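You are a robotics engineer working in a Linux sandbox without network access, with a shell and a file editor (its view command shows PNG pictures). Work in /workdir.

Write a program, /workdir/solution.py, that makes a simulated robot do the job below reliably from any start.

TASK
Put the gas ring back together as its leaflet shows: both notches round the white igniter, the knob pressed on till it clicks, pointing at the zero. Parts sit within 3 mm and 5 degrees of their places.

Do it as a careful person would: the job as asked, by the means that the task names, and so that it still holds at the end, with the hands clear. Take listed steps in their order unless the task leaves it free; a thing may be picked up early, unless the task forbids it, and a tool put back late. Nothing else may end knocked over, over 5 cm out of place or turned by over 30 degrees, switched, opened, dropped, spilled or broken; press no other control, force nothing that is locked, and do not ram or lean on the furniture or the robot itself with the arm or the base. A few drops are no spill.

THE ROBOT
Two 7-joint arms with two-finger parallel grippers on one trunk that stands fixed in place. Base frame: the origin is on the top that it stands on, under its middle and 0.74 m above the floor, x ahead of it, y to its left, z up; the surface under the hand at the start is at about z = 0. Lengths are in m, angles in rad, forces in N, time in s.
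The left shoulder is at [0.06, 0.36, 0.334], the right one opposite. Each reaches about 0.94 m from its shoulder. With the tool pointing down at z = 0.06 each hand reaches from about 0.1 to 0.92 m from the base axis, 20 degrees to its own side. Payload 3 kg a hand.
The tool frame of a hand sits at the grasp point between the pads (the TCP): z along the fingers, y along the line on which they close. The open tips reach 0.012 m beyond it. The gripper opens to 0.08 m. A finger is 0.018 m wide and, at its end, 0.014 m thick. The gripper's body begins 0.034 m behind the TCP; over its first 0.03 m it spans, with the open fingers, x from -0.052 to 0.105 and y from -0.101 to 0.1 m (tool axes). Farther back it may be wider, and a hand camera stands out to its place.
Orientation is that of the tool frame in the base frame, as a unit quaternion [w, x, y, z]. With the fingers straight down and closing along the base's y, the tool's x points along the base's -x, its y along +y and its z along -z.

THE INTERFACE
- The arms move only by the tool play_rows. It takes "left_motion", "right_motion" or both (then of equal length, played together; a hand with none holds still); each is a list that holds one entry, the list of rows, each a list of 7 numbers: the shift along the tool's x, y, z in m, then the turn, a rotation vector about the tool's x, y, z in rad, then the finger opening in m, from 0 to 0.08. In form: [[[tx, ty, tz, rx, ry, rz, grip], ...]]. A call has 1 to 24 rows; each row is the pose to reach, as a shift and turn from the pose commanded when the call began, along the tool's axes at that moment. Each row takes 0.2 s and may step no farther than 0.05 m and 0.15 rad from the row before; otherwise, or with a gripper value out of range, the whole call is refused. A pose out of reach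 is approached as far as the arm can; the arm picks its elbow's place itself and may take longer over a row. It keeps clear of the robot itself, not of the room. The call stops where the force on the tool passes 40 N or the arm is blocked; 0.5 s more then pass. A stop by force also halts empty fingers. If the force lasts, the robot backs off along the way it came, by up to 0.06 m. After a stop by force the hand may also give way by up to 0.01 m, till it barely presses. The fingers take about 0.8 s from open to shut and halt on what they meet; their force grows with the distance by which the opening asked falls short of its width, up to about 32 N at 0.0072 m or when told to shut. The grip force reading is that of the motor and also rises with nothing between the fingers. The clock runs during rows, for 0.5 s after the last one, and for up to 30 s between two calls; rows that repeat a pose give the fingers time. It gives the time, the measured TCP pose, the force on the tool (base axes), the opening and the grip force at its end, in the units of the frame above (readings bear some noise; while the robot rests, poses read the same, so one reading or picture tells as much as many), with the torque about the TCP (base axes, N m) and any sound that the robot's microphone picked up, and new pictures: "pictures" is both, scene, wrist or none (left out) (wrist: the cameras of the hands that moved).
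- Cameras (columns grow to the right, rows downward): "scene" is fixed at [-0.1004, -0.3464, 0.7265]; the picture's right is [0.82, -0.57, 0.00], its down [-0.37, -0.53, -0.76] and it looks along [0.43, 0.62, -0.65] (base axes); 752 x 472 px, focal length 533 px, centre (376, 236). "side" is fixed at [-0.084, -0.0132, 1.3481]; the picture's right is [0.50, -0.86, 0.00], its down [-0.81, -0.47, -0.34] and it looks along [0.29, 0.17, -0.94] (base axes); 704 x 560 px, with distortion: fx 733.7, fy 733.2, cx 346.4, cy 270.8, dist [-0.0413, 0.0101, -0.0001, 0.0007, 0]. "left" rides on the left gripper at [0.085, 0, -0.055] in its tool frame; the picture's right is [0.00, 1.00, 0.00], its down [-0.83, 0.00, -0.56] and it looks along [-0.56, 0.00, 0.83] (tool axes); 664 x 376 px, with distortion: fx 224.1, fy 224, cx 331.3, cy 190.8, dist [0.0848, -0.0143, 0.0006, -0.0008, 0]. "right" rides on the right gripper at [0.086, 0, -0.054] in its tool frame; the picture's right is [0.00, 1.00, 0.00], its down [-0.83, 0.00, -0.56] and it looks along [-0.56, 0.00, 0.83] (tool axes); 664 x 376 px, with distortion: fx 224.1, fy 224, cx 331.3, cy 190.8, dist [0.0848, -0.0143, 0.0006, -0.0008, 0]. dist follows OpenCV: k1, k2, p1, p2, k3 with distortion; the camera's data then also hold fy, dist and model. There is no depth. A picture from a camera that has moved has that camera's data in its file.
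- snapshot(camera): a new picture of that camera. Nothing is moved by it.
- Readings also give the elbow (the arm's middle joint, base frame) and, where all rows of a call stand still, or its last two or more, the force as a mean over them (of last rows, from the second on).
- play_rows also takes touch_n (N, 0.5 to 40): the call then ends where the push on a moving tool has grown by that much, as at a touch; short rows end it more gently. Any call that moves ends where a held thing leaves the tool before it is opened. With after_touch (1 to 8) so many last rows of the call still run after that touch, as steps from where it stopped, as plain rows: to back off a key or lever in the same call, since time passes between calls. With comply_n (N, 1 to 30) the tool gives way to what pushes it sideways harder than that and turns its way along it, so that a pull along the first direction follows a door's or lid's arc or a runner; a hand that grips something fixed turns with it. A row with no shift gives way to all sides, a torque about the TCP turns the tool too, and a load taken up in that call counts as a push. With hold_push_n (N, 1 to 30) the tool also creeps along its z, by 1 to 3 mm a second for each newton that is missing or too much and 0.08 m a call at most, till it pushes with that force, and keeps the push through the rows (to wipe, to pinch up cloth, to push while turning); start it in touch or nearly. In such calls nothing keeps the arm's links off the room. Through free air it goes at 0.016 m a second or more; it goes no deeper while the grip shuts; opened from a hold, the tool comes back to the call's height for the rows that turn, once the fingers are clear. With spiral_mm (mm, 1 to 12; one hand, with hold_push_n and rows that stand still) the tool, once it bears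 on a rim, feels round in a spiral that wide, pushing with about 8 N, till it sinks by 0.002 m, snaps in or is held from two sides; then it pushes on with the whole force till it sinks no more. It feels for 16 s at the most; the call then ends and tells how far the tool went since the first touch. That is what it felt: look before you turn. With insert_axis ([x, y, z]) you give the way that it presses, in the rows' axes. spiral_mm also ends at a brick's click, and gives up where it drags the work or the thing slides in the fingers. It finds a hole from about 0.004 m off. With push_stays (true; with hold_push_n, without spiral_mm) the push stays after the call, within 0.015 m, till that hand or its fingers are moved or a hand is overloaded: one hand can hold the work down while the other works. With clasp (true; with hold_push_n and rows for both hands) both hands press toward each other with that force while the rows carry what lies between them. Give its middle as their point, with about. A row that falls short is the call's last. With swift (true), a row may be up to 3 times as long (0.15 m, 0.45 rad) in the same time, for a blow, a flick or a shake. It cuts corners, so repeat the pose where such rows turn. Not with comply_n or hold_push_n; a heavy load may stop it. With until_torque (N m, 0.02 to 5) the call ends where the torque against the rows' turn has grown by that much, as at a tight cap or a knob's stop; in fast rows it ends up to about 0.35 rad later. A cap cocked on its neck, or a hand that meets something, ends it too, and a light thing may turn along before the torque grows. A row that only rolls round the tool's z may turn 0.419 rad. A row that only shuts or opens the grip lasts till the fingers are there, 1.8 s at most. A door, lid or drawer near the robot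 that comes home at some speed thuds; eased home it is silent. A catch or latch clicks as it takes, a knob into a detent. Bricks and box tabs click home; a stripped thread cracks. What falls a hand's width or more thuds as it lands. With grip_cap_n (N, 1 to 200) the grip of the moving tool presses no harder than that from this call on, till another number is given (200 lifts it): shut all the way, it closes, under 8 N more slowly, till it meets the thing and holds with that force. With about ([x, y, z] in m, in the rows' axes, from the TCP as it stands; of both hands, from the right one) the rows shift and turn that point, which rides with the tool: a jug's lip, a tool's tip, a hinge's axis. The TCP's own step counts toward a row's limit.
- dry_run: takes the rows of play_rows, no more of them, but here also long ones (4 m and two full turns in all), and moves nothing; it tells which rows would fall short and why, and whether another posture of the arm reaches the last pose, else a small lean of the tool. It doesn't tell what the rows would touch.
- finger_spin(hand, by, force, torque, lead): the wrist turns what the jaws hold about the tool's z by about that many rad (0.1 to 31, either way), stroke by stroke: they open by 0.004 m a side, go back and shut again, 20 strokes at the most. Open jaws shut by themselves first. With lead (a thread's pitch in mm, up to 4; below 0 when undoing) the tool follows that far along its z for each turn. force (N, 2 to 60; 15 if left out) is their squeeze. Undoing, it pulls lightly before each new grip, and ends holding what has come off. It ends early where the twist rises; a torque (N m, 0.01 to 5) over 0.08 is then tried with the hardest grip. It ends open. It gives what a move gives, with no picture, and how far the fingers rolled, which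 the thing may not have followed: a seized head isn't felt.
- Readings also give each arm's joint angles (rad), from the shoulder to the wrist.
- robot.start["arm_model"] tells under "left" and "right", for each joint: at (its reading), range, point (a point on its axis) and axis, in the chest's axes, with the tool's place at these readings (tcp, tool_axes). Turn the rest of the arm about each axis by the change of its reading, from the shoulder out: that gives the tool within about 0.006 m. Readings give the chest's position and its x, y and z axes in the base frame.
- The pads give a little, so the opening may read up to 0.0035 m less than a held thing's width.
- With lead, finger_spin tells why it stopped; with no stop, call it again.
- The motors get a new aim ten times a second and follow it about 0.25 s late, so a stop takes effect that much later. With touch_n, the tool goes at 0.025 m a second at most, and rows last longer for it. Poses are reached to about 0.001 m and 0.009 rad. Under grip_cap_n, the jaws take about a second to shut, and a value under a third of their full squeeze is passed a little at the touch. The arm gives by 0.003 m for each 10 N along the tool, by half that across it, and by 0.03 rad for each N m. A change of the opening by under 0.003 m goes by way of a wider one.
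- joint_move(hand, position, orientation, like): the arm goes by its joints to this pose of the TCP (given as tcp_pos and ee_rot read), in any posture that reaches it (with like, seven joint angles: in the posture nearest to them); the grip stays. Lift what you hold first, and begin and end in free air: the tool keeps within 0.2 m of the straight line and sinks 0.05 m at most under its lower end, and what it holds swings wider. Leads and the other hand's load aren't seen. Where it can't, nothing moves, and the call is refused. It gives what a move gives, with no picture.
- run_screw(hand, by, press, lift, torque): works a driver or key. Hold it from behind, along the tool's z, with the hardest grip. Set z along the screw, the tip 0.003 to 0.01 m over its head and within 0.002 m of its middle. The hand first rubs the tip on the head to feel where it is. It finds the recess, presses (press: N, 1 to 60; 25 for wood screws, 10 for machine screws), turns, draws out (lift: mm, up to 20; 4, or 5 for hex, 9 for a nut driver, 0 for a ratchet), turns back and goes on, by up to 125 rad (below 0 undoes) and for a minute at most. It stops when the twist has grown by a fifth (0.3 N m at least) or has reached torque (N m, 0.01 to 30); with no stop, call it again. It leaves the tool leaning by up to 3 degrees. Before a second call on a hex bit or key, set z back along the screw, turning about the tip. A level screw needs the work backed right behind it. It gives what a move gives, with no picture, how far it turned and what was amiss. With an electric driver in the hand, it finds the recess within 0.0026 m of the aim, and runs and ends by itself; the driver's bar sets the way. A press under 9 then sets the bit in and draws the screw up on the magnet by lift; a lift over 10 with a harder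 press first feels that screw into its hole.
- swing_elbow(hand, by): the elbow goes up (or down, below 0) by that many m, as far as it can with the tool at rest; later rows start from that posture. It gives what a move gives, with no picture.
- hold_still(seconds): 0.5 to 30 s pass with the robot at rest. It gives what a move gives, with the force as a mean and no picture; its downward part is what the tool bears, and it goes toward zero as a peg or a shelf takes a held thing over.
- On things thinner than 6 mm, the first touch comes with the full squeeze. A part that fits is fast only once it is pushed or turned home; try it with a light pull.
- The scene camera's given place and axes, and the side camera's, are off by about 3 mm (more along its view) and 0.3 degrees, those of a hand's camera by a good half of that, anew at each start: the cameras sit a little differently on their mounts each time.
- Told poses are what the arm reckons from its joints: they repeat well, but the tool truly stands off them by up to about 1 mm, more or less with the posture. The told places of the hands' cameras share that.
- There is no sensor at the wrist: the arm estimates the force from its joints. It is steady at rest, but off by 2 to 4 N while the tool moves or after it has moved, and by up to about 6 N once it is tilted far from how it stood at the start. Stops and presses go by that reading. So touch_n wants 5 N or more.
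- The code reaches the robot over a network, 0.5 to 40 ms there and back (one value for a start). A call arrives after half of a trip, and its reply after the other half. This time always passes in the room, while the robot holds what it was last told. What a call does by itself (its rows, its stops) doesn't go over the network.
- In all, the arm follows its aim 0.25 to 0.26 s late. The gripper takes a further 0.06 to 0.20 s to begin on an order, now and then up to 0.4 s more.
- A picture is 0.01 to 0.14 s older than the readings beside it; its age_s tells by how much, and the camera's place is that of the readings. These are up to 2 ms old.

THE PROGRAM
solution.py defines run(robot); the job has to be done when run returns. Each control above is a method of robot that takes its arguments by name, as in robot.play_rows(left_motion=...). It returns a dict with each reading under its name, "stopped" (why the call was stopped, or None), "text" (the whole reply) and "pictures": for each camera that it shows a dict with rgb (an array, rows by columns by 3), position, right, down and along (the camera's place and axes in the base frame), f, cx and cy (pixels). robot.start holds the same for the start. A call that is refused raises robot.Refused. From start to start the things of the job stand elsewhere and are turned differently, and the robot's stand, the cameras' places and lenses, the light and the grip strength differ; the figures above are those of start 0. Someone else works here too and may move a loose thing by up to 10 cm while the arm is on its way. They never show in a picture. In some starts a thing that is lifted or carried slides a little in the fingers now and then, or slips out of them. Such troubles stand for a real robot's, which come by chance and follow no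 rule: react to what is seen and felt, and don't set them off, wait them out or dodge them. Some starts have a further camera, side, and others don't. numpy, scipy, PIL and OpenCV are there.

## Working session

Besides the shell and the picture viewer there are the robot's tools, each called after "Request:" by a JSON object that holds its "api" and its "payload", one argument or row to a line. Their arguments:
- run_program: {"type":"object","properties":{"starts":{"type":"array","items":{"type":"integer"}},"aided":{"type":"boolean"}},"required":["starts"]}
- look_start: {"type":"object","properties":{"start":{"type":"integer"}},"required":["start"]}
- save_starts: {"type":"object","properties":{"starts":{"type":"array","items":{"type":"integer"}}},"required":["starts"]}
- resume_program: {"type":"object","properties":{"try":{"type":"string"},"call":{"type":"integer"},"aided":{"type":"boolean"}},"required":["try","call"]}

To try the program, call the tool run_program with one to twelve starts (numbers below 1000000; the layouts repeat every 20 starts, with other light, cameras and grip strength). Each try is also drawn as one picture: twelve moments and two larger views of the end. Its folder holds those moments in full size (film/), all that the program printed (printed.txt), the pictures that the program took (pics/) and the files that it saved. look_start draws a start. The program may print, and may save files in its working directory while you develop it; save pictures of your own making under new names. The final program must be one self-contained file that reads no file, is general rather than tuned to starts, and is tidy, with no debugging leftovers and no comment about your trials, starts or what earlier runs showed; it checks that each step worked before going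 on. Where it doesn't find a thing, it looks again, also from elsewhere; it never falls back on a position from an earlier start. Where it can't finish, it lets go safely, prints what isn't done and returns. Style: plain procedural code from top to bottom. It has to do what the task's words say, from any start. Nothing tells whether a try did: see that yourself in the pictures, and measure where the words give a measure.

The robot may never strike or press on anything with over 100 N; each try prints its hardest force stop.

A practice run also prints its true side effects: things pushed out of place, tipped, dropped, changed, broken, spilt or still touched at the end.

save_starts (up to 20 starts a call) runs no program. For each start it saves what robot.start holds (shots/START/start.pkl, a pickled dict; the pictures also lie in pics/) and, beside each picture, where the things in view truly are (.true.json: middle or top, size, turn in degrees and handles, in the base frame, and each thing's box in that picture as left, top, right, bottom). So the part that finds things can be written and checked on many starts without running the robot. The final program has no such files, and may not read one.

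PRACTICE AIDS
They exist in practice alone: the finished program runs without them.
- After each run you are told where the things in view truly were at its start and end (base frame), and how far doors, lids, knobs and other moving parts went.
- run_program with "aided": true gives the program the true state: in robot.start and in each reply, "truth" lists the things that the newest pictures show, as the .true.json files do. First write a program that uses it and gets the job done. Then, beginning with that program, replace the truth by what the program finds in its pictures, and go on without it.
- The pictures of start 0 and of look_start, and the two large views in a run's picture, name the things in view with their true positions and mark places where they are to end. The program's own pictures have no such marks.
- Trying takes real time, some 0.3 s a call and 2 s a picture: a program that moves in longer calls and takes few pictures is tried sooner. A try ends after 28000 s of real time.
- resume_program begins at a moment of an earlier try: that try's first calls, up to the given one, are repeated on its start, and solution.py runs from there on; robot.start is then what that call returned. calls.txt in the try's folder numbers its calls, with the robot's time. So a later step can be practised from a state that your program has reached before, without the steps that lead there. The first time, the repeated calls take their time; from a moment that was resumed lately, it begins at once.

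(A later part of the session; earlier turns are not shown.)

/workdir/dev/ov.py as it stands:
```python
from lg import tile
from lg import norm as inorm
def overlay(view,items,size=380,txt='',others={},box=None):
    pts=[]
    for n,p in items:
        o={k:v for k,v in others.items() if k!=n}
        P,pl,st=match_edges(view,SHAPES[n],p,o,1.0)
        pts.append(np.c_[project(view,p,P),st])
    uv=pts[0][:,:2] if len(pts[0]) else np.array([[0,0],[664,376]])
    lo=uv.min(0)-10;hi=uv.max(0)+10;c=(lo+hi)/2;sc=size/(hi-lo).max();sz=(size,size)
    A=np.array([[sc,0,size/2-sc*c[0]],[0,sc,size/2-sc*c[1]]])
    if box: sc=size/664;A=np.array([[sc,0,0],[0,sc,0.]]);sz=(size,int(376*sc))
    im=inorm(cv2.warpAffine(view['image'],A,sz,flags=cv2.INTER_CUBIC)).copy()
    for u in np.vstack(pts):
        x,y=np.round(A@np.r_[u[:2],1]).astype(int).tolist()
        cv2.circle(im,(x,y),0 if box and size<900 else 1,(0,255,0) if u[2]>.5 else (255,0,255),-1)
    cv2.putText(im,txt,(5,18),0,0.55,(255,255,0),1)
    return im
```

Request:
{"api": "run_program", "payload": {
  "starts": [80,81,82,83,84,85,86,87,88,89]
}}

```text
start 80: the program ran to its end; ended at 435 s after 309 calls; force stops 0; side effects: none; picture: runs/033_start80/film.png
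truly, at the start (base frame, m): drip pan middle [0.186, 0.032, 0.007], turned 128.0 degrees; burner crown middle [0.391, 0.421, 0.011], turned -75.0 degrees; burner cap middle [0.5, 0.557, 0.007], turned -35.0 degrees; pan support middle [0.224, 0.489, 0.025], turned 10.0 degrees; coffee pot star middle [0.356, 0.08, 0.006], turned 167.0 degrees; knob collar middle [0.354, -0.038, 0.004], turned -137.0 degrees; gas knob middle [0.458, 0.081, 0.011], turned -100.0 degrees; gas ring leaflet middle [0.616, 0.221, 0.133], turned -87.0 degrees; short peg middle [0.414, -0.143, 0.041], turned 90.0 degrees; toy pail middle [0.436, 0.65, 0.017], turned 120.0 degrees; tall peg middle [0.414, -0.187, 0.062], turned 90.0 degrees; tall peg middle [0.37, -0.143, 0.062], turned 90.0 degrees; grey stone ring middle [0.346, 0.665, 0.006], turned 90.0 degrees; roof knob middle [0.426, 0.71, 0.009], turned 90.0 degrees; short peg middle [0.37, -0.187, 0.041], turned 90.0 degrees; red stone ring middle [0.251, 0.665, 0.006], turned 123.0 degrees
truly, at the end (base frame, m): drip pan middle [0.362, 0.261, 0.065], turned -89.0 degrees; burner crown middle [0.362, 0.26, 0.075], turned -93.0 degrees; burner cap middle [0.362, 0.26, 0.086], turned -66.0 degrees; pan support middle [0.362, 0.26, 0.083], turned 0.0 degrees; coffee pot star middle [0.362, 0.261, 0.106], turned -180.0 degrees; knob collar middle [0.243, 0.261, 0.062], turned 140.0 degrees; gas knob middle [0.243, 0.26, 0.078], turned -89.0 degrees; saucer rack leaflet middle [0.63, -0.4, 0.133], turned -90.0 degrees; peg rail middle [0.401, -0.4, 0.009], turned 90.0 degrees; peg rail middle [0.463, -0.4, 0.009], turned 90.0 degrees; gas ring middle [0.346, 0.26, 0.042], turned -90.0 degrees; drip slab middle [0.281, -0.4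, 0.013], turned -90.0 degrees; tall peg middle [0.414, -0.187, 0.062], turned 90.0 degrees; gas ring leaflet middle [0.616, 0.221, 0.133], turned -87.0 degrees; short peg middle [0.37, -0.187, 0.041], turned 90.0 degrees; toy pail middle [0.436, 0.65, 0.017], turned 120.0 degrees
The gas ring is back together.

start 81: the program ran to its end; ended at 618 s after 443 calls; force stops 0; side effects: none; picture: runs/033_start81/film.png
truly, at the start (base frame, m): drip pan middle [0.272, -0.242, 0.007], turned 162.0 degrees; burner crown middle [0.365, 0.111, 0.011], turned -5.0 degrees; burner cap middle [0.585, 0.252, 0.007], turned 110.0 degrees; pan support middle [0.215, 0.161, 0.025], turned 92.0 degrees; coffee pot star middle [0.436, -0.215, 0.006], turned 130.0 degrees; knob collar middle [0.199, -0.365, 0.004], turned -8.0 degrees; gas knob middle [0.405, -0.341, 0.011], turned -109.0 degrees; tall peg middle [0.37, -0.443, 0.062], turned 90.0 degrees; tall peg middle [0.414, -0.487, 0.062], turned 90.0 degrees; short peg middle [0.414, -0.443, 0.041], turned 90.0 degrees; short peg middle [0.326, -0.443, 0.041], turned 90.0 degrees; short peg middle [0.37, -0.487, 0.041], turned 90.0 degrees; tall peg middle [0.282, -0.443, 0.062], turned 90.0 degrees; gas ring leaflet middle [0.622, -0.036, 0.133], turned -90.0 degrees; short peg middle [0.326, -0.487, 0.041], turned 90.0 degrees; tall peg middle [0.282, -0.487, 0.062], turned 90.0 degrees
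truly, at the end (base frame, m): drip pan middle [0.361, -0.04, 0.065], turned -90.0 degrees; burner crown middle [0.362, -0.041, 0.075], turned -90.0 degrees; burner cap middle [0.362, -0.04, 0.086], turned -28.0 degrees; pan support middle [0.361, -0.04, 0.083], turned 90.0 degrees; coffee pot star middle [0.362, -0.04, 0.106], turned -180.0 degrees; knob collar middle [0.243, -0.039, 0.062], turned 119.0 degrees; gas knob middle [0.243, -0.04, 0.078], turned -89.0 degrees; tall peg middle [0.414, -0.487, 0.062], turned 90.0 degrees; tall peg middle [0.37, -0.443, 0.062], turned 90.0 degrees; short peg middle [0.414, -0.443, 0.041], turned 90.0 degrees; short peg middle [0.37, -0.487, 0.041], turned 90.0 degrees; short peg middle [0.326, -0.443, 0.041], turned 90.0 degrees; tall peg middle [0.282, -0.443, 0.062], turned 90.0 degrees; short peg middle [0.326, -0.487, 0.041], turned 90.0 degrees; tall peg middle [0.282, -0.487, 0.062], turned 90.0 degrees; roof knob middle [0.426, 0.41, 0.009], turned 90.0 degrees
The gas ring is back together.

start 82: the program ran to its end; ended at 666 s after 412 calls; force stops 0; side effects: none; picture: runs/033_start82/film.png
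truly, at the start (base frame, m): drip pan middle [0.119, -0.212, 0.007], turned 84.0 degrees; burner crown middle [0.399, 0.121, 0.011], turned 147.0 degrees; burner cap middle [0.497, 0.275, 0.007], turned 65.0 degrees; pan support middle [0.253, 0.169, 0.025], turned -177.0 degrees; coffee pot star middle [0.431, -0.237, 0.006], turned 112.0 degrees; knob collar middle [0.548, -0.279, 0.004], turned 90.0 degrees; gas knob middle [0.608, -0.344, 0.011], turned -74.0 degrees; gas ring leaflet middle [0.632, -0.021, 0.133], turned -88.0 degrees; tall peg middle [0.37, -0.443, 0.062], turned 90.0 degrees; short peg middle [0.414, -0.443, 0.041], turned 90.0 degrees; tall peg middle [0.414, -0.487, 0.062], turned 90.0 degrees; short peg middle [0.326, -0.443, 0.041], turned 90.0 degrees; tall peg middle [0.282, -0.443, 0.062], turned 90.0 degrees; short peg middle [0.37, -0.487, 0.041], turned 90.0 degrees; short peg middle [0.326, -0.487, 0.041], turned 90.0 degrees; tall peg middle [0.282, -0.487, 0.062], turned 90.0 degrees
truly, at the end (base frame, m): drip pan middle [0.361, -0.041, 0.065], turned -90.0 degrees; burner crown middle [0.361, -0.04, 0.075], turned -90.0 degrees; burner cap middle [0.362, -0.041, 0.086], turned 66.0 degrees; pan support middle [0.361, -0.04, 0.083], turned -180.0 degrees; coffee pot star middle [0.362, -0.04, 0.106], turned -180.0 degrees; knob collar middle [0.243, -0.041, 0.062], turned 45.0 degrees; gas knob middle [0.242, -0.041, 0.078], turned -90.0 degrees; tall peg middle [0.414, -0.487, 0.062], turned 90.0 degrees; tall peg middle [0.37, -0.443, 0.062], turned 90.0 degrees; short peg middle [0.414, -0.443, 0.041], turned 90.0 degrees; short peg middle [0.37, -0.487, 0.041], turned 90.0 degrees; short peg middle [0.326, -0.443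, 0.041], turned 90.0 degrees; tall peg middle [0.282, -0.443, 0.062], turned 90.0 degrees; short peg middle [0.326, -0.487, 0.041], turned 90.0 degrees; tall peg middle [0.282, -0.487, 0.062], turned 90.0 degrees; roof knob middle [0.426, 0.41, 0.009], turned 90.0 degrees
The gas ring is back together.

start 83: the program ran to its end; ended at 581 s after 346 calls; force stops 0; side effects: none; picture: runs/033_start83/film.png
truly, at the start (base frame, m): drip pan middle [0.268, -0.156, 0.007], turned -174.0 degrees; burner crown middle [0.438, 0.27, 0.011], turned 110.0 degrees; burner cap middle [0.412, 0.36, 0.007], turned 114.0 degrees; pan support middle [0.229, 0.28, 0.025], turned -99.0 degrees; coffee pot star middle [0.436, -0.115, 0.006], turned 130.0 degrees; knob collar middle [0.322, -0.277, 0.004], turned -65.0 degrees; gas knob middle [0.487, -0.312, 0.011], turned 9.0 degrees; short peg middle [0.414, -0.343, 0.041], turned 90.0 degrees; gas ring leaflet middle [0.63, 0.06, 0.133], turned -90.0 degrees; tall peg middle [0.37, -0.343, 0.062], turned 90.0 degrees; tall peg middle [0.414, -0.387, 0.062], turned 90.0 degrees; short peg middle [0.37, -0.387, 0.041], turned 90.0 degrees; short peg middle [0.326, -0.343, 0.041], turned 90.0 degrees; tall peg middle [0.282, -0.343, 0.062], turned 90.0 degrees; short peg middle [0.326, -0.387, 0.041], turned 90.0 degrees; peg holder middle [0.326, -0.365, 0.011], turned -90.0 degrees
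truly, at the end (base frame, m): drip pan middle [0.362, 0.061, 0.065], turned -90.0 degrees; burner crown middle [0.362, 0.06, 0.075], turned -90.0 degrees; burner cap middle [0.363, 0.06, 0.086], turned 69.0 degrees; pan support middle [0.362, 0.06, 0.083], turned 0.0 degrees; coffee pot star middle [0.362, 0.06, 0.106], turned 180.0 degrees; knob collar middle [0.243, 0.059, 0.062], turned 60.0 degrees; gas knob middle [0.243, 0.06, 0.078], turned -90.0 degrees; tall peg middle [0.414, -0.387, 0.062], turned 90.0 degrees; tall peg middle [0.37, -0.343, 0.062], turned 90.0 degrees; short peg middle [0.37, -0.387, 0.041], turned 90.0 degrees; short peg middle [0.414, -0.343, 0.041], turned 90.0 degrees; short peg middle [0.326, -0.387, 0.041], turned 90.0 degrees; tall peg middle [0.282, -0.387, 0.062], turned 90.0 degrees; toy pail middle [0.436, 0.45, 0.017], turned 120.0 degrees; short peg middle [0.326, -0.343, 0.041], turned 90.0 degrees; tall peg middle [0.282, -0.343, 0.062], turned 90.0 degrees
The gas ring is back together.

start 84: the program ran to its end; ended at 1876 s after 695 calls; force stops 0; side effects: none; picture: runs/033_start84/film.png
truly, at the start (base frame, m): drip pan middle [0.226, -0.191, 0.007], turned 22.0 degrees; burner crown middle [0.455, 0.305, 0.011], turned -117.0 degrees; burner cap middle [0.479, 0.21, 0.007], turned 9.0 degrees; pan support middle [0.251, 0.244, 0.025], turned 46.0 degrees; coffee pot star middle [0.397, -0.174, 0.006], turned 133.0 degrees; knob collar middle [0.487, -0.356, 0.004], turned 19.0 degrees; gas knob middle [0.557, -0.365, 0.011], turned 110.0 degrees; gas ring leaflet middle [0.626, -0.035, 0.133], turned -91.0 degrees; tall peg middle [0.414, -0.437, 0.062], turned 90.0 degrees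; tall peg middle [0.37, -0.393, 0.062], turned 90.0 degrees; short peg middle [0.414, -0.393, 0.041], turned 90.0 degrees; short peg middle [0.37, -0.437, 0.041], turned 90.0 degrees; short peg middle [0.326, -0.393, 0.041], turned 90.0 degrees; short peg middle [0.326, -0.437, 0.041], turned 90.0 degrees; tall peg middle [0.282, -0.393, 0.062], turned 90.0 degrees; tall peg middle [0.282, -0.437, 0.062], turned 90.0 degrees
truly, at the end (base frame, m): drip pan middle [0.362, 0.01, 0.065], turned -90.0 degrees; burner crown middle [0.362, 0.01, 0.075], turned -90.0 degrees; burner cap middle [0.362, 0.011, 0.086], turned -25.0 degrees; pan support middle [0.362, 0.01, 0.083], turned 90.0 degrees; coffee pot star middle [0.363, 0.01, 0.106], turned 179.0 degrees; knob collar middle [0.242, 0.011, 0.062], turned 11.0 degrees; gas knob middle [0.357, -0.107, 0.018], turned 176.0 degrees; tall peg middle [0.414, -0.437, 0.062], turned 90.0 degrees; tall peg middle [0.37, -0.393, 0.062], turned 90.0 degrees; short peg middle [0.414, -0.393, 0.041], turned 90.0 degrees; short peg middle [0.37, -0.437, 0.041], turned 90.0 degrees; short peg middle [0.326, -0.437, 0.041], turned 90.0 degrees; tall peg middle [0.282, -0.437, 0.062], turned 90.0 degrees; short peg middle [0.326, -0.393, 0.041], turned 90.0 degrees; tall peg middle [0.282, -0.393, 0.062], turned 90.0 degrees; toy pail middle [0.436, 0.4, 0.017], turned 120.0 degrees
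Not fitted: knob

start 85: the program ran to its end; ended at 916 s after 669 calls; force stops 0; side effects: none; picture: runs/033_start85/film.png
truly, at the start (base frame, m): drip pan middle [0.241, 0.08, 0.007], turned -118.0 degrees; burner crown middle [0.43, 0.507, 0.011], turned -5.0 degrees; burner cap middle [0.358, 0.591, 0.007], turned -161.0 degrees; pan support middle [0.198, 0.597, 0.025], turned -177.0 degrees; coffee pot star middle [0.422, 0.154, 0.006], turned 126.0 degrees; knob collar middle [0.56, 0.049, 0.004], turned 10.0 degrees; gas knob middle [0.396, 0.038, 0.011], turned -115.0 degrees; gas ring middle [0.346, 0.36, 0.042], turned -90.0 degrees; gas ring leaflet middle [0.633, 0.375, 0.133], turned -92.0 degrees; short peg middle [0.414, -0.043, 0.041], turned 90.0 degrees; tall peg middle [0.414, -0.087, 0.062], turned 90.0 degrees; tall peg middle [0.37, -0.043, 0.062], turned 90.0 degrees; toy pail middle [0.436, 0.75, 0.017], turned 120.0 degrees; short peg middle [0.37, -0.087, 0.041], turned 90.0 degrees; grey stone ring middle [0.346, 0.765, 0.006], turned 90.0 degrees; short peg middle [0.326, -0.043, 0.041], turned 90.0 degrees
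truly, at the end (base frame, m): drip pan middle [0.362, 0.361, 0.065], turned -89.0 degrees; burner crown middle [0.362, 0.36, 0.075], turned -90.0 degrees; burner cap middle [0.362, 0.36, 0.086], turned 92.0 degrees; pan support middle [0.361, 0.36, 0.083], turned 90.0 degrees; coffee pot star middle [0.362, 0.36, 0.106], turned 180.0 degrees; knob collar middle [0.243, 0.36, 0.062], turned 159.0 degrees; gas knob middle [0.243, 0.36, 0.078], turned -90.0 degrees; gas ring leaflet middle [0.633, 0.375, 0.133], turned -92.0 degrees; gas ring middle [0.346, 0.36, 0.042], turned -90.0 degrees; saucer rack leaflet middle [0.63, -0.3, 0.133], turned -90.0 degrees; peg rail middle [0.401, -0.3, 0.009], turned 90.0 degrees; peg rail middle [0.463, -0.3, 0.009], turned 90.0 degrees; drip slab middle [0.281, -0.3, 0.013], turned -90.0 degrees; tall peg middle [0.414, -0.087, 0.062], turned 90.0 degrees
The gas ring is back together.

start 86: the program ran to its end; ended at 621 s after 384 calls; force stops 0; side effects: none; picture: runs/033_start86/film.png
truly, at the start (base frame, m): drip pan middle [0.13, -0.204, 0.007], turned -129.0 degrees; burner crown middle [0.411, 0.204, 0.011], turned -28.0 degrees; burner cap middle [0.43, 0.3, 0.007], turned -119.0 degrees; pan support middle [0.248, 0.245, 0.025], turned 22.0 degrees; coffee pot star middle [0.368, -0.165, 0.006], turned 145.0 degrees; knob collar middle [0.426, -0.371, 0.004], turned -50.0 degrees; gas knob middle [0.413, -0.28, 0.011], turned -165.0 degrees; gas ring leaflet middle [0.58, 0.01, 0.133], turned -90.0 degrees; tall peg middle [0.364, -0.437, 0.062], turned 90.0 degrees; short peg middle [0.364, -0.393, 0.041], turned 90.0 degrees; tall peg middle [0.32, -0.393, 0.062], turned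 90.0 degrees; gas ring middle [0.296, 0.01, 0.042], turned -90.0 degrees; saucer rack leaflet middle [0.58, -0.65, 0.133], turned -90.0 degrees; short peg middle [0.32, -0.437, 0.041], turned 90.0 degrees; toy pail middle [0.386, 0.4, 0.017], turned 120.0 degrees; short peg middle [0.276, -0.393, 0.041], turned 90.0 degrees
truly, at the end (base frame, m): drip pan middle [0.312, 0.01, 0.065], turned -90.0 degrees; burner crown middle [0.312, 0.01, 0.075], turned -90.0 degrees; burner cap middle [0.312, 0.01, 0.086], turned 121.0 degrees; pan support middle [0.312, 0.011, 0.083], turned 90.0 degrees; coffee pot star middle [0.312, 0.011, 0.106], turned -180.0 degrees; knob collar middle [0.193, 0.01, 0.062], turned -21.0 degrees; gas knob middle [0.193, 0.01, 0.078], turned -92.0 degrees; tall peg middle [0.364, -0.437, 0.062], turned 90.0 degrees; tall peg middle [0.32, -0.393, 0.062], turned 90.0 degrees; short peg middle [0.364, -0.393, 0.041], turned 90.0 degrees; short peg middle [0.32, -0.437, 0.041], turned 90.0 degrees; toy pail middle [0.386, 0.4, 0.017], turned 120.0 degrees; roof knob middle [0.376, 0.46, 0.009], turned 90.0 degrees; short peg middle [0.276, -0.437, 0.041], turned 90.0 degrees; short peg middle [0.276, -0.393, 0.041], turned 90.0 degrees; roof knob middle [0.376, 0.515, 0.009], turned 90.0 degrees
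The gas ring is back together.

start 87: the program ran to its end; ended at 862 s after 567 calls; force stops 0; side effects: none; picture: runs/033_start87/film.png
truly, at the start (base frame, m): drip pan middle [0.251, -0.18, 0.007], turned -6.0 degrees; burner crown middle [0.364, 0.241, 0.011], turned -32.0 degrees; burner cap middle [0.48, 0.307, 0.007], turned 91.0 degrees; pan support middle [0.217, 0.266, 0.025], turned -98.0 degrees; coffee pot star middle [0.413, -0.178, 0.006], turned 123.0 degrees; knob collar middle [0.383, -0.3, 0.004], turned -58.0 degrees; gas knob middle [0.482, -0.405, 0.011], turned 166.0 degrees; gas ring leaflet middle [0.63, -0.03, 0.133], turned -89.0 degrees; tall peg middle [0.414, -0.437, 0.062], turned 90.0 degrees; tall peg middle [0.37, -0.393, 0.062], turned 90.0 degrees; short peg middle [0.414, -0.393, 0.041], turned 90.0 degrees; short peg middle [0.37, -0.437, 0.041], turned 90.0 degrees; short peg middle [0.326, -0.393, 0.041], turned 90.0 degrees; short peg middle [0.326, -0.437, 0.041], turned 90.0 degrees; gas ring middle [0.346, 0.01, 0.042], turned -90.0 degrees; tall peg middle [0.282, -0.393, 0.062], turned 90.0 degrees
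truly, at the end (base frame, m): drip pan middle [0.362, 0.009, 0.065], turned -90.0 degrees; burner crown middle [0.362, 0.01, 0.075], turned -90.0 degrees; burner cap middle [0.362, 0.01, 0.086], turned 47.0 degrees; pan support middle [0.361, 0.009, 0.083], turned 0.0 degrees; coffee pot star middle [0.362, 0.009, 0.106], turned -180.0 degrees; knob collar middle [0.242, 0.009, 0.062], turned 37.0 degrees; gas knob middle [0.243, 0.009, 0.078], turned -90.0 degrees; tall peg middle [0.414, -0.437, 0.062], turned 90.0 degrees; tall peg middle [0.37, -0.393, 0.062], turned 90.0 degrees; short peg middle [0.414, -0.393, 0.041], turned 90.0 degrees; short peg middle [0.37, -0.437, 0.041], turned 90.0 degrees; short peg middle [0.326, -0.437, 0.041], turned 90.0 degrees; tall peg middle [0.282, -0.437, 0.062], turned 90.0 degrees; short peg middle [0.326, -0.393, 0.041], turned 90.0 degrees; tall peg middle [0.282, -0.393, 0.062], turned 90.0 degrees; toy pail middle [0.436, 0.4, 0.017], turned 120.0 degrees
The gas ring is back together.

start 88: the program ran to its end; ended at 646 s after 455 calls; force stops 0; side effects: none; picture: runs/033_start88/film.png
truly, at the start (base frame, m): drip pan middle [0.203, 0.073, 0.007], turned -85.0 degrees; burner crown middle [0.441, 0.513, 0.011], turned -13.0 degrees; burner cap middle [0.422, 0.611, 0.007], turned -1.0 degrees; pan support middle [0.236, 0.567, 0.025], turned 91.0 degrees; coffee pot star middle [0.389, 0.143, 0.006], turned 107.0 degrees; knob collar middle [0.27, 0.194, 0.004], turned -103.0 degrees; gas knob middle [0.479, 0.036, 0.011], turned -56.0 degrees; gas ring middle [0.346, 0.36, 0.042], turned -90.0 degrees; gas ring leaflet middle [0.633, 0.366, 0.133], turned -91.0 degrees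; toy pail middle [0.436, 0.75, 0.017], turned 120.0 degrees; tall peg middle [0.414, -0.087, 0.062], turned 90.0 degrees; short peg middle [0.414, -0.043, 0.041], turned 90.0 degrees; tall peg middle [0.37, -0.043, 0.062], turned 90.0 degrees; grey stone ring middle [0.346, 0.765, 0.006], turned 90.0 degrees; roof knob middle [0.426, 0.81, 0.009], turned 90.0 degrees; short peg middle [0.37, -0.087, 0.041], turned 90.0 degrees
truly, at the end (base frame, m): drip pan middle [0.362, 0.36, 0.065], turned -90.0 degrees; burner crown middle [0.362, 0.36, 0.075], turned -90.0 degrees; burner cap middle [0.361, 0.36, 0.086], turned 60.0 degrees; pan support middle [0.362, 0.36, 0.083], turned 0.0 degrees; coffee pot star middle [0.362, 0.36, 0.106], turned -180.0 degrees; knob collar middle [0.243, 0.36, 0.062], turned -73.0 degrees; gas knob middle [0.243, 0.36, 0.078], turned -89.0 degrees; gas ring leaflet middle [0.633, 0.366, 0.133], turned -91.0 degrees; gas ring middle [0.346, 0.36, 0.042], turned -90.0 degrees; saucer rack leaflet middle [0.63, -0.3, 0.133], turned -90.0 degrees; peg rail middle [0.463, -0.3, 0.009], turned 90.0 degrees; peg rail middle [0.401, -0.3, 0.009], turned 90.0 degrees; drip slab middle [0.281, -0.3, 0.013], turned -90.0 degrees; tall peg middle [0.414, -0.087, 0.062], turned 90.0 degrees
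The gas ring is back together.

start 89: the program ran to its end; ended at 641 s after 368 calls; force stops 0; side effects: none; picture: runs/033_start89/film.png
truly, at the start (base frame, m): drip pan middle [0.235, -0.272, 0.007], turned 67.0 degrees; burner crown middle [0.413, 0.123, 0.011], turned -27.0 degrees; burner cap middle [0.443, 0.265, 0.007], turned -147.0 degrees; pan support middle [0.14, 0.169, 0.025], turned 176.0 degrees; coffee pot star middle [0.404, -0.227, 0.006], turned 117.0 degrees; knob collar middle [0.549, -0.378, 0.004], turned -170.0 degrees; gas knob middle [0.392, -0.361, 0.011], turned -85.0 degrees; tall peg middle [0.414, -0.487, 0.062], turned 90.0 degrees; short peg middle [0.414, -0.443, 0.041], turned 90.0 degrees; tall peg middle [0.37, -0.443, 0.062], turned 90.0 degrees; short peg middle [0.37, -0.487, 0.041], turned 90.0 degrees; gas ring leaflet middle [0.638, -0.06, 0.133], turned -90.0 degrees; short peg middle [0.326, -0.443, 0.041], turned 90.0 degrees; short peg middle [0.326, -0.487, 0.041], turned 90.0 degrees; tall peg middle [0.282, -0.443, 0.062], turned 90.0 degrees; tall peg middle [0.282, -0.487, 0.062], turned 90.0 degrees
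truly, at the end (base frame, m): drip pan middle [0.362, -0.04, 0.065], turned -90.0 degrees; burner crown middle [0.361, -0.04, 0.075], turned -90.0 degrees; burner cap middle [0.362, -0.04, 0.086], turned -58.0 degrees; pan support middle [0.362, -0.04, 0.083], turned -90.0 degrees; coffee pot star middle [0.363, -0.04, 0.106], turned -180.0 degrees; knob collar middle [0.243, -0.041, 0.062], turned -71.0 degrees; gas knob middle [0.243, -0.04, 0.078], turned -89.0 degrees; tall peg middle [0.414, -0.487, 0.062], turned 90.0 degrees; tall peg middle [0.37, -0.443, 0.062], turned 90.0 degrees; short peg middle [0.414, -0.443, 0.041], turned 90.0 degrees; short peg middle [0.37, -0.487, 0.041], turned 90.0 degrees; short peg middle [0.326, -0.443, 0.041], turned 90.0 degrees; tall peg middle [0.282, -0.443, 0.062], turned 90.0 degrees; short peg middle [0.326, -0.487, 0.041], turned 90.0 degrees; tall peg middle [0.282, -0.487, 0.062], turned 90.0 degrees; roof knob middle [0.426, 0.41, 0.009], turned 90.0 degrees
The gas ring is back together.
```

View /workdir/runs/033_start84/film.png

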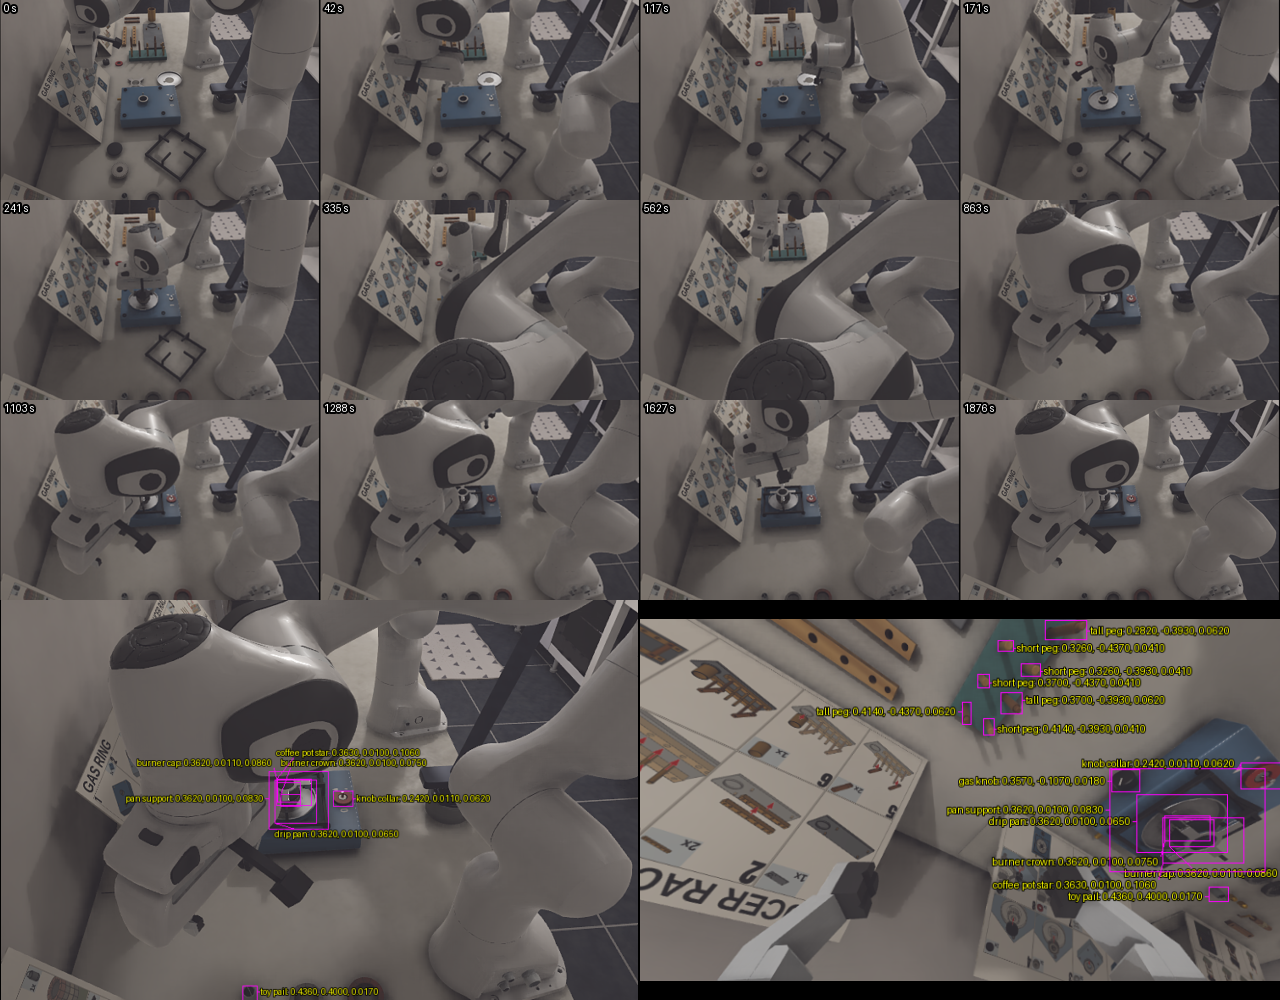

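```bash
cd /workdir; ls runs/033_start84 runs/033_start84/film; ls runs/033_start84/pics | wc -l; sed -n 250,420p runs/033_start84/calls.txt | cut -c1-170
```

```text
runs/033_start84:
calls.txt
film
film.png
pics
printed.txt
solution.py

runs/033_start84/film:
00_0s.png
01_42s.png
02_117s.png
03_171s.png
04_241s.png
05_335s.png
06_562s.png
07_863s.png
08_1103s.png
09_1288s.png
10_1627s.png
11_1876s.png
424
250 364.3 s play_rows
251 366.1 s play_rows
252 366.1 s snapshot
253 366.8 s dry_run
254 367.0 s dry_run
255 367.0 s dry_run
256 371.6 s play_rows
257 371.6 s snapshot
258 374.0 s play_rows
259 374.0 s snapshot
260 376.5 s play_rows
261 376.5 s snapshot
262 379.7 s play_rows
263 379.7 s snapshot
264 381.3 s play_rows
265 381.3 s snapshot
266 381.6 s dry_run
267 386.5 s play_rows
268 391.4 s play_rows
269 391.4 s snapshot
270 393.3 s play_rows
271 393.4 s snapshot
272 394.9 s play_rows
273 394.9 s snapshot
274 396.2 s play_rows
275 396.2 s snapshot
276 397.4 s play_rows
277 397.4 s snapshot
278 398.7 s play_rows
279 401.1 s play_rows
280 401.1 s snapshot
281 402.5 s play_rows
282 403.8 s play_rows
283 403.8 s snapshot
284 405.6 s play_rows
285 405.6 s snapshot
286 406.6 s dry_run
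287 406.7 s dry_run
288 406.7 s dry_run
289 412.1 s play_rows
290 415.4 s play_rows
291 415.4 s snapshot
292 418.2 s play_rows
293 418.2 s snapshot
294 420.6 s play_rows
295 420.6 s snapshot
296 423.5 s play_rows
297 423.5 s snapshot
298 425.1 s play_rows
299 425.1 s snapshot
300 425.6 s dry_run
301 430.5 s play_rows
302 431.7 s play_rows
303 436.8 s play_rows
304 437.7 s play_rows
305 437.9 s dry_run
306 443.6 s play_rows
307 444.7 s play_rows
308 444.8 s snapshot
309 444.8 s dry_run
310 448.6 s play_rows
311 448.6 s snapshot
312 448.6 s dry_run
313 453.6 s play_rows
314 455.3 s play_rows
315 455.4 s snapshot
316 485.4 s dry_run
317 489.3 s play_rows
318 489.3 s snapshot
319 489.4 s dry_run
320 493.1 s play_rows
321 493.2 s snapshot
322 493.3 s dry_run
323 498.2 s play_rows
324 499.9 s play_rows
325 499.9 s snapshot
326 530.0 s dry_run
327 530.1 s dry_run
328 530.1 s dry_run
329 536.5 s play_rows
330 536.5 s snapshot
331 539.2 s play_rows
332 539.2 s snapshot
333 540.3 s play_rows
334 541.6 s play_rows
335 547.5 s play_rows
336 550.2 s play_rows
337 550.2 s dry_run
338 555.2 s play_rows
339 557.7 s play_rows
340 557.7 s snapshot
341 557.8 s dry_run
342 561.5 s play_rows
343 561.5 s snapshot
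344 561.6 s dry_run
345 566.6 s play_rows
346 568.3 s play_rows
347 568.3 s snapshot
348 598.3 s dry_run
349 602.3 s play_rows
350 602.3 s snapshot
351 602.4 s dry_run
352 606.1 s play_rows
353 606.1 s snapshot
354 606.2 s dry_run
355 611.1 s play_rows
356 612.8 s play_rows
357 612.9 s snapshot
358 647.8 s play_rows
359 651.3 s play_rows
360 653.2 s joint_move
361 653.2 s dry_run
362 658.2 s play_rows
363 663.1 s play_rows
364 664.4 s play_rows
365 664.5 s snapshot
366 664.5 s dry_run
367 669.5 s play_rows
368 671.7 s play_rows
369 671.7 s snapshot
370 671.7 s dry_run
371 676.7 s play_rows
372 678.8 s play_rows
373 678.8 s snapshot
374 708.9 s dry_run
375 713.8 s play_rows
376 717.9 s play_rows
377 717.9 s snapshot
378 718.0 s dry_run
379 721.7 s play_rows
380 721.7 s snapshot
381 721.8 s dry_run
382 726.7 s play_rows
383 728.3 s play_rows
384 728.3 s snapshot
385 761.5 s play_rows
386 765.5 s play_rows
387 765.5 s dry_run
388 769.2 s play_rows
389 769.3 s snapshot
390 769.3 s dry_run
391 773.3 s play_rows
392 773.3 s snapshot
393 773.3 s dry_run
394 778.3 s play_rows
395 779.2 s play_rows
396 779.2 s snapshot
397 809.2 s dry_run
398 814.2 s play_rows
399 817.3 s play_rows
400 817.3 s snapshot
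401 817.4 s dry_run
402 821.1 s play_rows
403 821.1 s snapshot
404 821.2 s dry_run
405 826.1 s play_rows
406 827.7 s play_rows
407 827.7 s snapshot
408 862.6 s play_rows
409 866.2 s play_rows
410 866.2 s dry_run
411 871.2 s play_rows
412 873.9 s play_rows
413 873.9 s snapshot
414 874.0 s dry_run
415 877.7 s play_rows
416 877.7 s snapshot
417 877.8 s dry_run
418 882.7 s play_rows
419 884.4 s play_rows
420 884.5 s snapshot
```

```bash
cd /workdir && ls dev; ls runs/033_start84/pics | sed -n '1,6p;165,230p' | tr '\n' ' '; grep -c snapshot runs/033_start84/calls.txt; head -299 runs/033_start84/calls.txt | grep -c snapshot;  sed -n 420,695p runs/033_start84/calls.txt | awk '{printf "%s:%s ",$1,substr($4,1,2)}'
```

```text
ba.py
base.py
build.sh
e1.py
e2.py
e3.py
e4.py
e5.py
e6.py
e7.py
e8.py
geo.py
h1.py
h2.py
hooks.py
ik.py
k1.py
k2.py
k3.py
k4.py
k5.py
lay.py
lay2.py
lg.py
m1.py
m2.py
m3.py
meas.py
mont.py
mos.py
ov.py
p_all.py
p_drop.py
p_grip.py
p_pan.py
p_sup.py
p_topple.py
s1.py
s2.py
show.py
stove.pkl
sub.py
sum.py
sum2.py
t.py
t1.py
t12.py
t13.py
t2.py
t3.py
t4.py
t5.py
t6.py
t7.py
t8.py
t9.py
000_left.json 000_left.png 000_right.json 000_right.png 000_scene.json 000_scene.png 243_right.json 243_right.png 245_right.json 245_right.png 248_right.json 248_right.png 250_right.json 250_right.png 252_right.json 252_right.png 254_right.json 254_right.png 256_right.json 256_right.png 259_right.json 259_right.png 263_right.json 263_right.png 265_right.json 265_right.png 271_right.json 271_right.png 273_right.json 273_right.png 278_right.json 278_right.png 281_right.json 281_right.png 285_right.json 285_right.png 290_right.json 290_right.png 292_right.json 292_right.png 295_right.json 295_right.png 297_right.json 297_right.png 299_right.json 299_right.png 303_right.json 303_right.png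 305_right.json 305_right.png 307_right.json 307_right.png 309_right.json 309_right.png 312_right.json 312_right.png 315_right.json 315_right.png 318_right.json 318_right.png 320_right.json 320_right.png 326_right.json 326_right.png 328_right.json 328_right.png 331_right.json 331_right.png 333_right.json 333_right.png 335_right.json 335_right.png 208
111
420:sn 421:pl 422:pl 423:dr 424:pl 425:pl 426:sn 427:dr 428:pl 429:pl 430:sn 431:dr 432:pl 433:pl 434:sn 435:dr 436:pl 437:sn 438:dr 439:pl 440:sn 441:dr 442:pl 443:pl 444:sn 445:dr 446:pl 447:sn 448:dr 449:pl 450:pl 451:sn 452:dr 453:pl 454:pl 455:sn 456:dr 457:pl 458:pl 459:sn 460:dr 461:pl 462:sn 463:dr 464:pl 465:pl 466:sn 467:dr 468:pl 469:sn 470:dr 471:pl 472:pl 473:sn 474:dr 475:pl 476:pl 477:sn 478:pl 479:pl 480:dr 481:pl 482:pl 483:pl 484:sn 485:dr 486:pl 487:sn 488:dr 489:pl 490:pl 491:sn 492:pl 493:dr 494:pl 495:pl 496:sn 497:pl 498:dr 499:pl 500:sn 501:dr 502:pl 503:sn 504:pl 505:dr 506:pl 507:sn 508:pl 509:pl 510:pl 511:pl 512:dr 513:dr 514:dr 515:pl 516:pl 517:sn 518:dr 519:pl 520:pl 521:sn 522:pl 523:dr 524:pl 525:sn 526:dr 527:pl 528:sn 529:pl 530:dr 531:pl 532:sn 533:dr 534:pl 535:sn 536:dr 537:pl 538:sn 539:pl 540:dr 541:pl 542:sn 543:dr 544:pl 545:pl 546:sn 547:dr 548:pl 549:sn 550:dr 551:pl 552:pl 553:sn 554:dr 555:pl 556:sn 557:dr 558:pl 559:sn 560:dr 561:pl 562:pl 563:pl 564:sn 565:dr 566:pl 567:pl 568:sn 569:dr 570:pl 571:sn 572:pl 573:jo 574:dr 575:pl 576:sn 577:dr 578:pl 579:sn 580:dr 581:pl 582:pl 583:sn 584:pl 585:pl 586:dr 587:pl 588:sn 589:dr 590:pl 591:sn 592:dr 593:pl 594:pl 595:sn 596:pl 597:pl 598:dr 599:pl 600:sn 601:dr 602:pl 603:pl 604:sn 605:dr 606:pl 607:sn 608:pl 609:dr 610:pl 611:pl 612:sn 613:dr 614:pl 615:sn 616:dr 617:pl 618:pl 619:sn 620:pl 621:pl 622:pl 623:jo 624:dr 625:pl 626:pl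 627:pl 628:sn 629:dr 630:pl 631:sn 632:pl 633:dr 634:pl 635:sn 636:pl 637:dr 638:pl 639:sn 640:pl 641:dr 642:pl 643:pl 644:pl 645:dr 646:pl 647:pl 648:pl 649:sn 650:dr 651:pl 652:sn 653:dr 654:pl 655:sn 656:dr 657:pl 658:sn 659:dr 660:pl 661:pl 662:sn 663:dr 664:pl 665:pl 666:sn 667:dr 668:pl 669:sn 670:dr 671:pl 672:pl 673:sn 674:dr 675:pl 676:sn 677:dr 678:pl 679:sn 680:dr 681:pl 682:sn 683:dr 684:pl 685:pl 686:sn 687:dr 688:pl 689:sn 690:dr 691:pl 692:pl 693:sn 694:pl 695:pl 
```

```bash
cd /workdir && cat dev/mont.py; cat dev/p_topple.py; cat dev/show.py; python - <<'E'
import glob,cv2,numpy as np
fs=sorted(f for f in glob.glob('runs/033_start84/pics/*.png') if '/000_' not in f)
print(len(fs))
sel=fs[109:125]
ims=[]
for f in sel:
    im=cv2.imread(f);im=cv2.convertScaleAbs(im,alpha=1.5);im=cv2.resize(im,(498,282));cv2.putText(im,f.split('/')[-1],(5,15),0,.5,(0,255,255));ims.append(im)
cv2.imwrite('v/a.png',np.vstack([np.hstack(ims[i:i+4]) for i in range(0,16,4)]))
E
```

```text
import sys,cv2,numpy as np
# mont.py out cols scale files...
out,cols,sc=sys.argv[1],int(sys.argv[2]),float(sys.argv[3])
ims=[]
for f in sys.argv[4:]:
    crop=None
    if '@' in f:
        f,c=f.split('@');crop=list(map(int,c.split(',')))
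    im=cv2.imread(f)
    if crop: im=im[crop[1]:crop[3],crop[0]:crop[2]]
    im=np.clip(im.astype(float)*235/max(60,np.percentile(im,99.7)),0,255).astype(np.uint8)
    im=cv2.resize(im,None,fx=sc,fy=sc,interpolation=cv2.INTER_CUBIC if sc>1 else cv2.INTER_AREA)
    cv2.putText(im,f.split('/')[-1][:-4],(5,18),0,0.6,(0,255,255),1);ims.append(im)
H=max(i.shape[0] for i in ims);W=max(i.shape[1] for i in ims)
ims=[cv2.copyMakeBorder(i,0,H-i.shape[0],0,W-i.shape[1],cv2.BORDER_CONSTANT) for i in ims]
while len(ims)%cols: ims.append(ims[0]*0)
cv2.imwrite(out,np.vstack([np.hstack(ims[i:i+cols]) for i in range(0,len(ims),cols)]))

# ---- probe: topple parts before they are fitted
TIPPING.update({'cap':(98,14),'crown':(98,15),'knob':(69,1)})
_fp2=fit_part
def fit_part(world,name):
    if name in TIPPING:
        _D['name']=name;world['mishaps']=[];keep=TIPPING['knob on edge'];TIPPING['knob on edge']=(56,0)
        for i in range(4):
            shape=name if name in world['poses'] else search(world,name)
            if shape is None or 'upturned' in shape: break
            world['last seen']=world['poses'][shape][:3,3]
            plan=plan_turn_over(world,shape)
            if plan: carry_out(world,plan)
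            world['poses'].pop(shape,None)
        TIPPING['knob on edge']=keep
        _log('PROBE-END',shape)
        if shape and 'upturned' in shape:
            plan=plan_turn_over(world,shape)
            if plan: carry_out(world,plan)
            world['poses'].pop(shape,None)
    return _fp2(world,name)
# show.py run start size fit[:box] ...
import sys,glob,pickle
sys.path.insert(0,'/workdir/dev')
exec(''.join(open(f).read() for f in sorted(glob.glob('/workdir/src/[a-d]_*.py')))+open('/workdir/dev/ov.py').read())
class Lazy(dict):
    def __missing__(v,k):
        if k not in('image','valid'): raise KeyError(k)
        z=np.load(v['file']);v['image']=z['image'].astype(np.float32);v['valid']=z['valid'];return v[k]
def loadrun(run,s):
    D=pickle.load(open(f'/workdir/runs/{int(run):03d}_start{s}/dev.pkl','rb'))
    D['views']=[Lazy(v,file=f'/workdir/runs/{int(run):03d}_start{s}/views/{v["id"]}.npz',mounts=D['mounts']) for v in D['views']]
    for v in D['views']:
        if 'image' in v: v['image']=v['image'].astype(np.float32);v.setdefault('load',{});v.setdefault('grain',np.median(abs(np.diff(v['image'],axis=1))))
    return D
if __name__=='__main__':
    D=loadrun(sys.argv[1],sys.argv[2]);size=int(sys.argv[3]);ims=[]
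    for a in sys.argv[4:]:
        if a[0]=='v':
            im=inorm(cv2.resize(D['views'][int(a[1:])]['image'],None,fx=size/664,fy=size/664,interpolation=cv2.INTER_CUBIC)).copy();cv2.putText(im,a,(5,18),0,0.55,(255,255,0),1);ims.append(im);continue
        who,n,ids,p0,p,q,o=D['fits'][int(a.rstrip('b'))]
        ims.append(overlay(D['views'][ids[0 if who=='detect' else -1]],[(n,p)],size,f'{a} {who} {q:.2f}',o,a.endswith('b')))
    tile(ims,min(len(ims),2000//size),'a')
208
```

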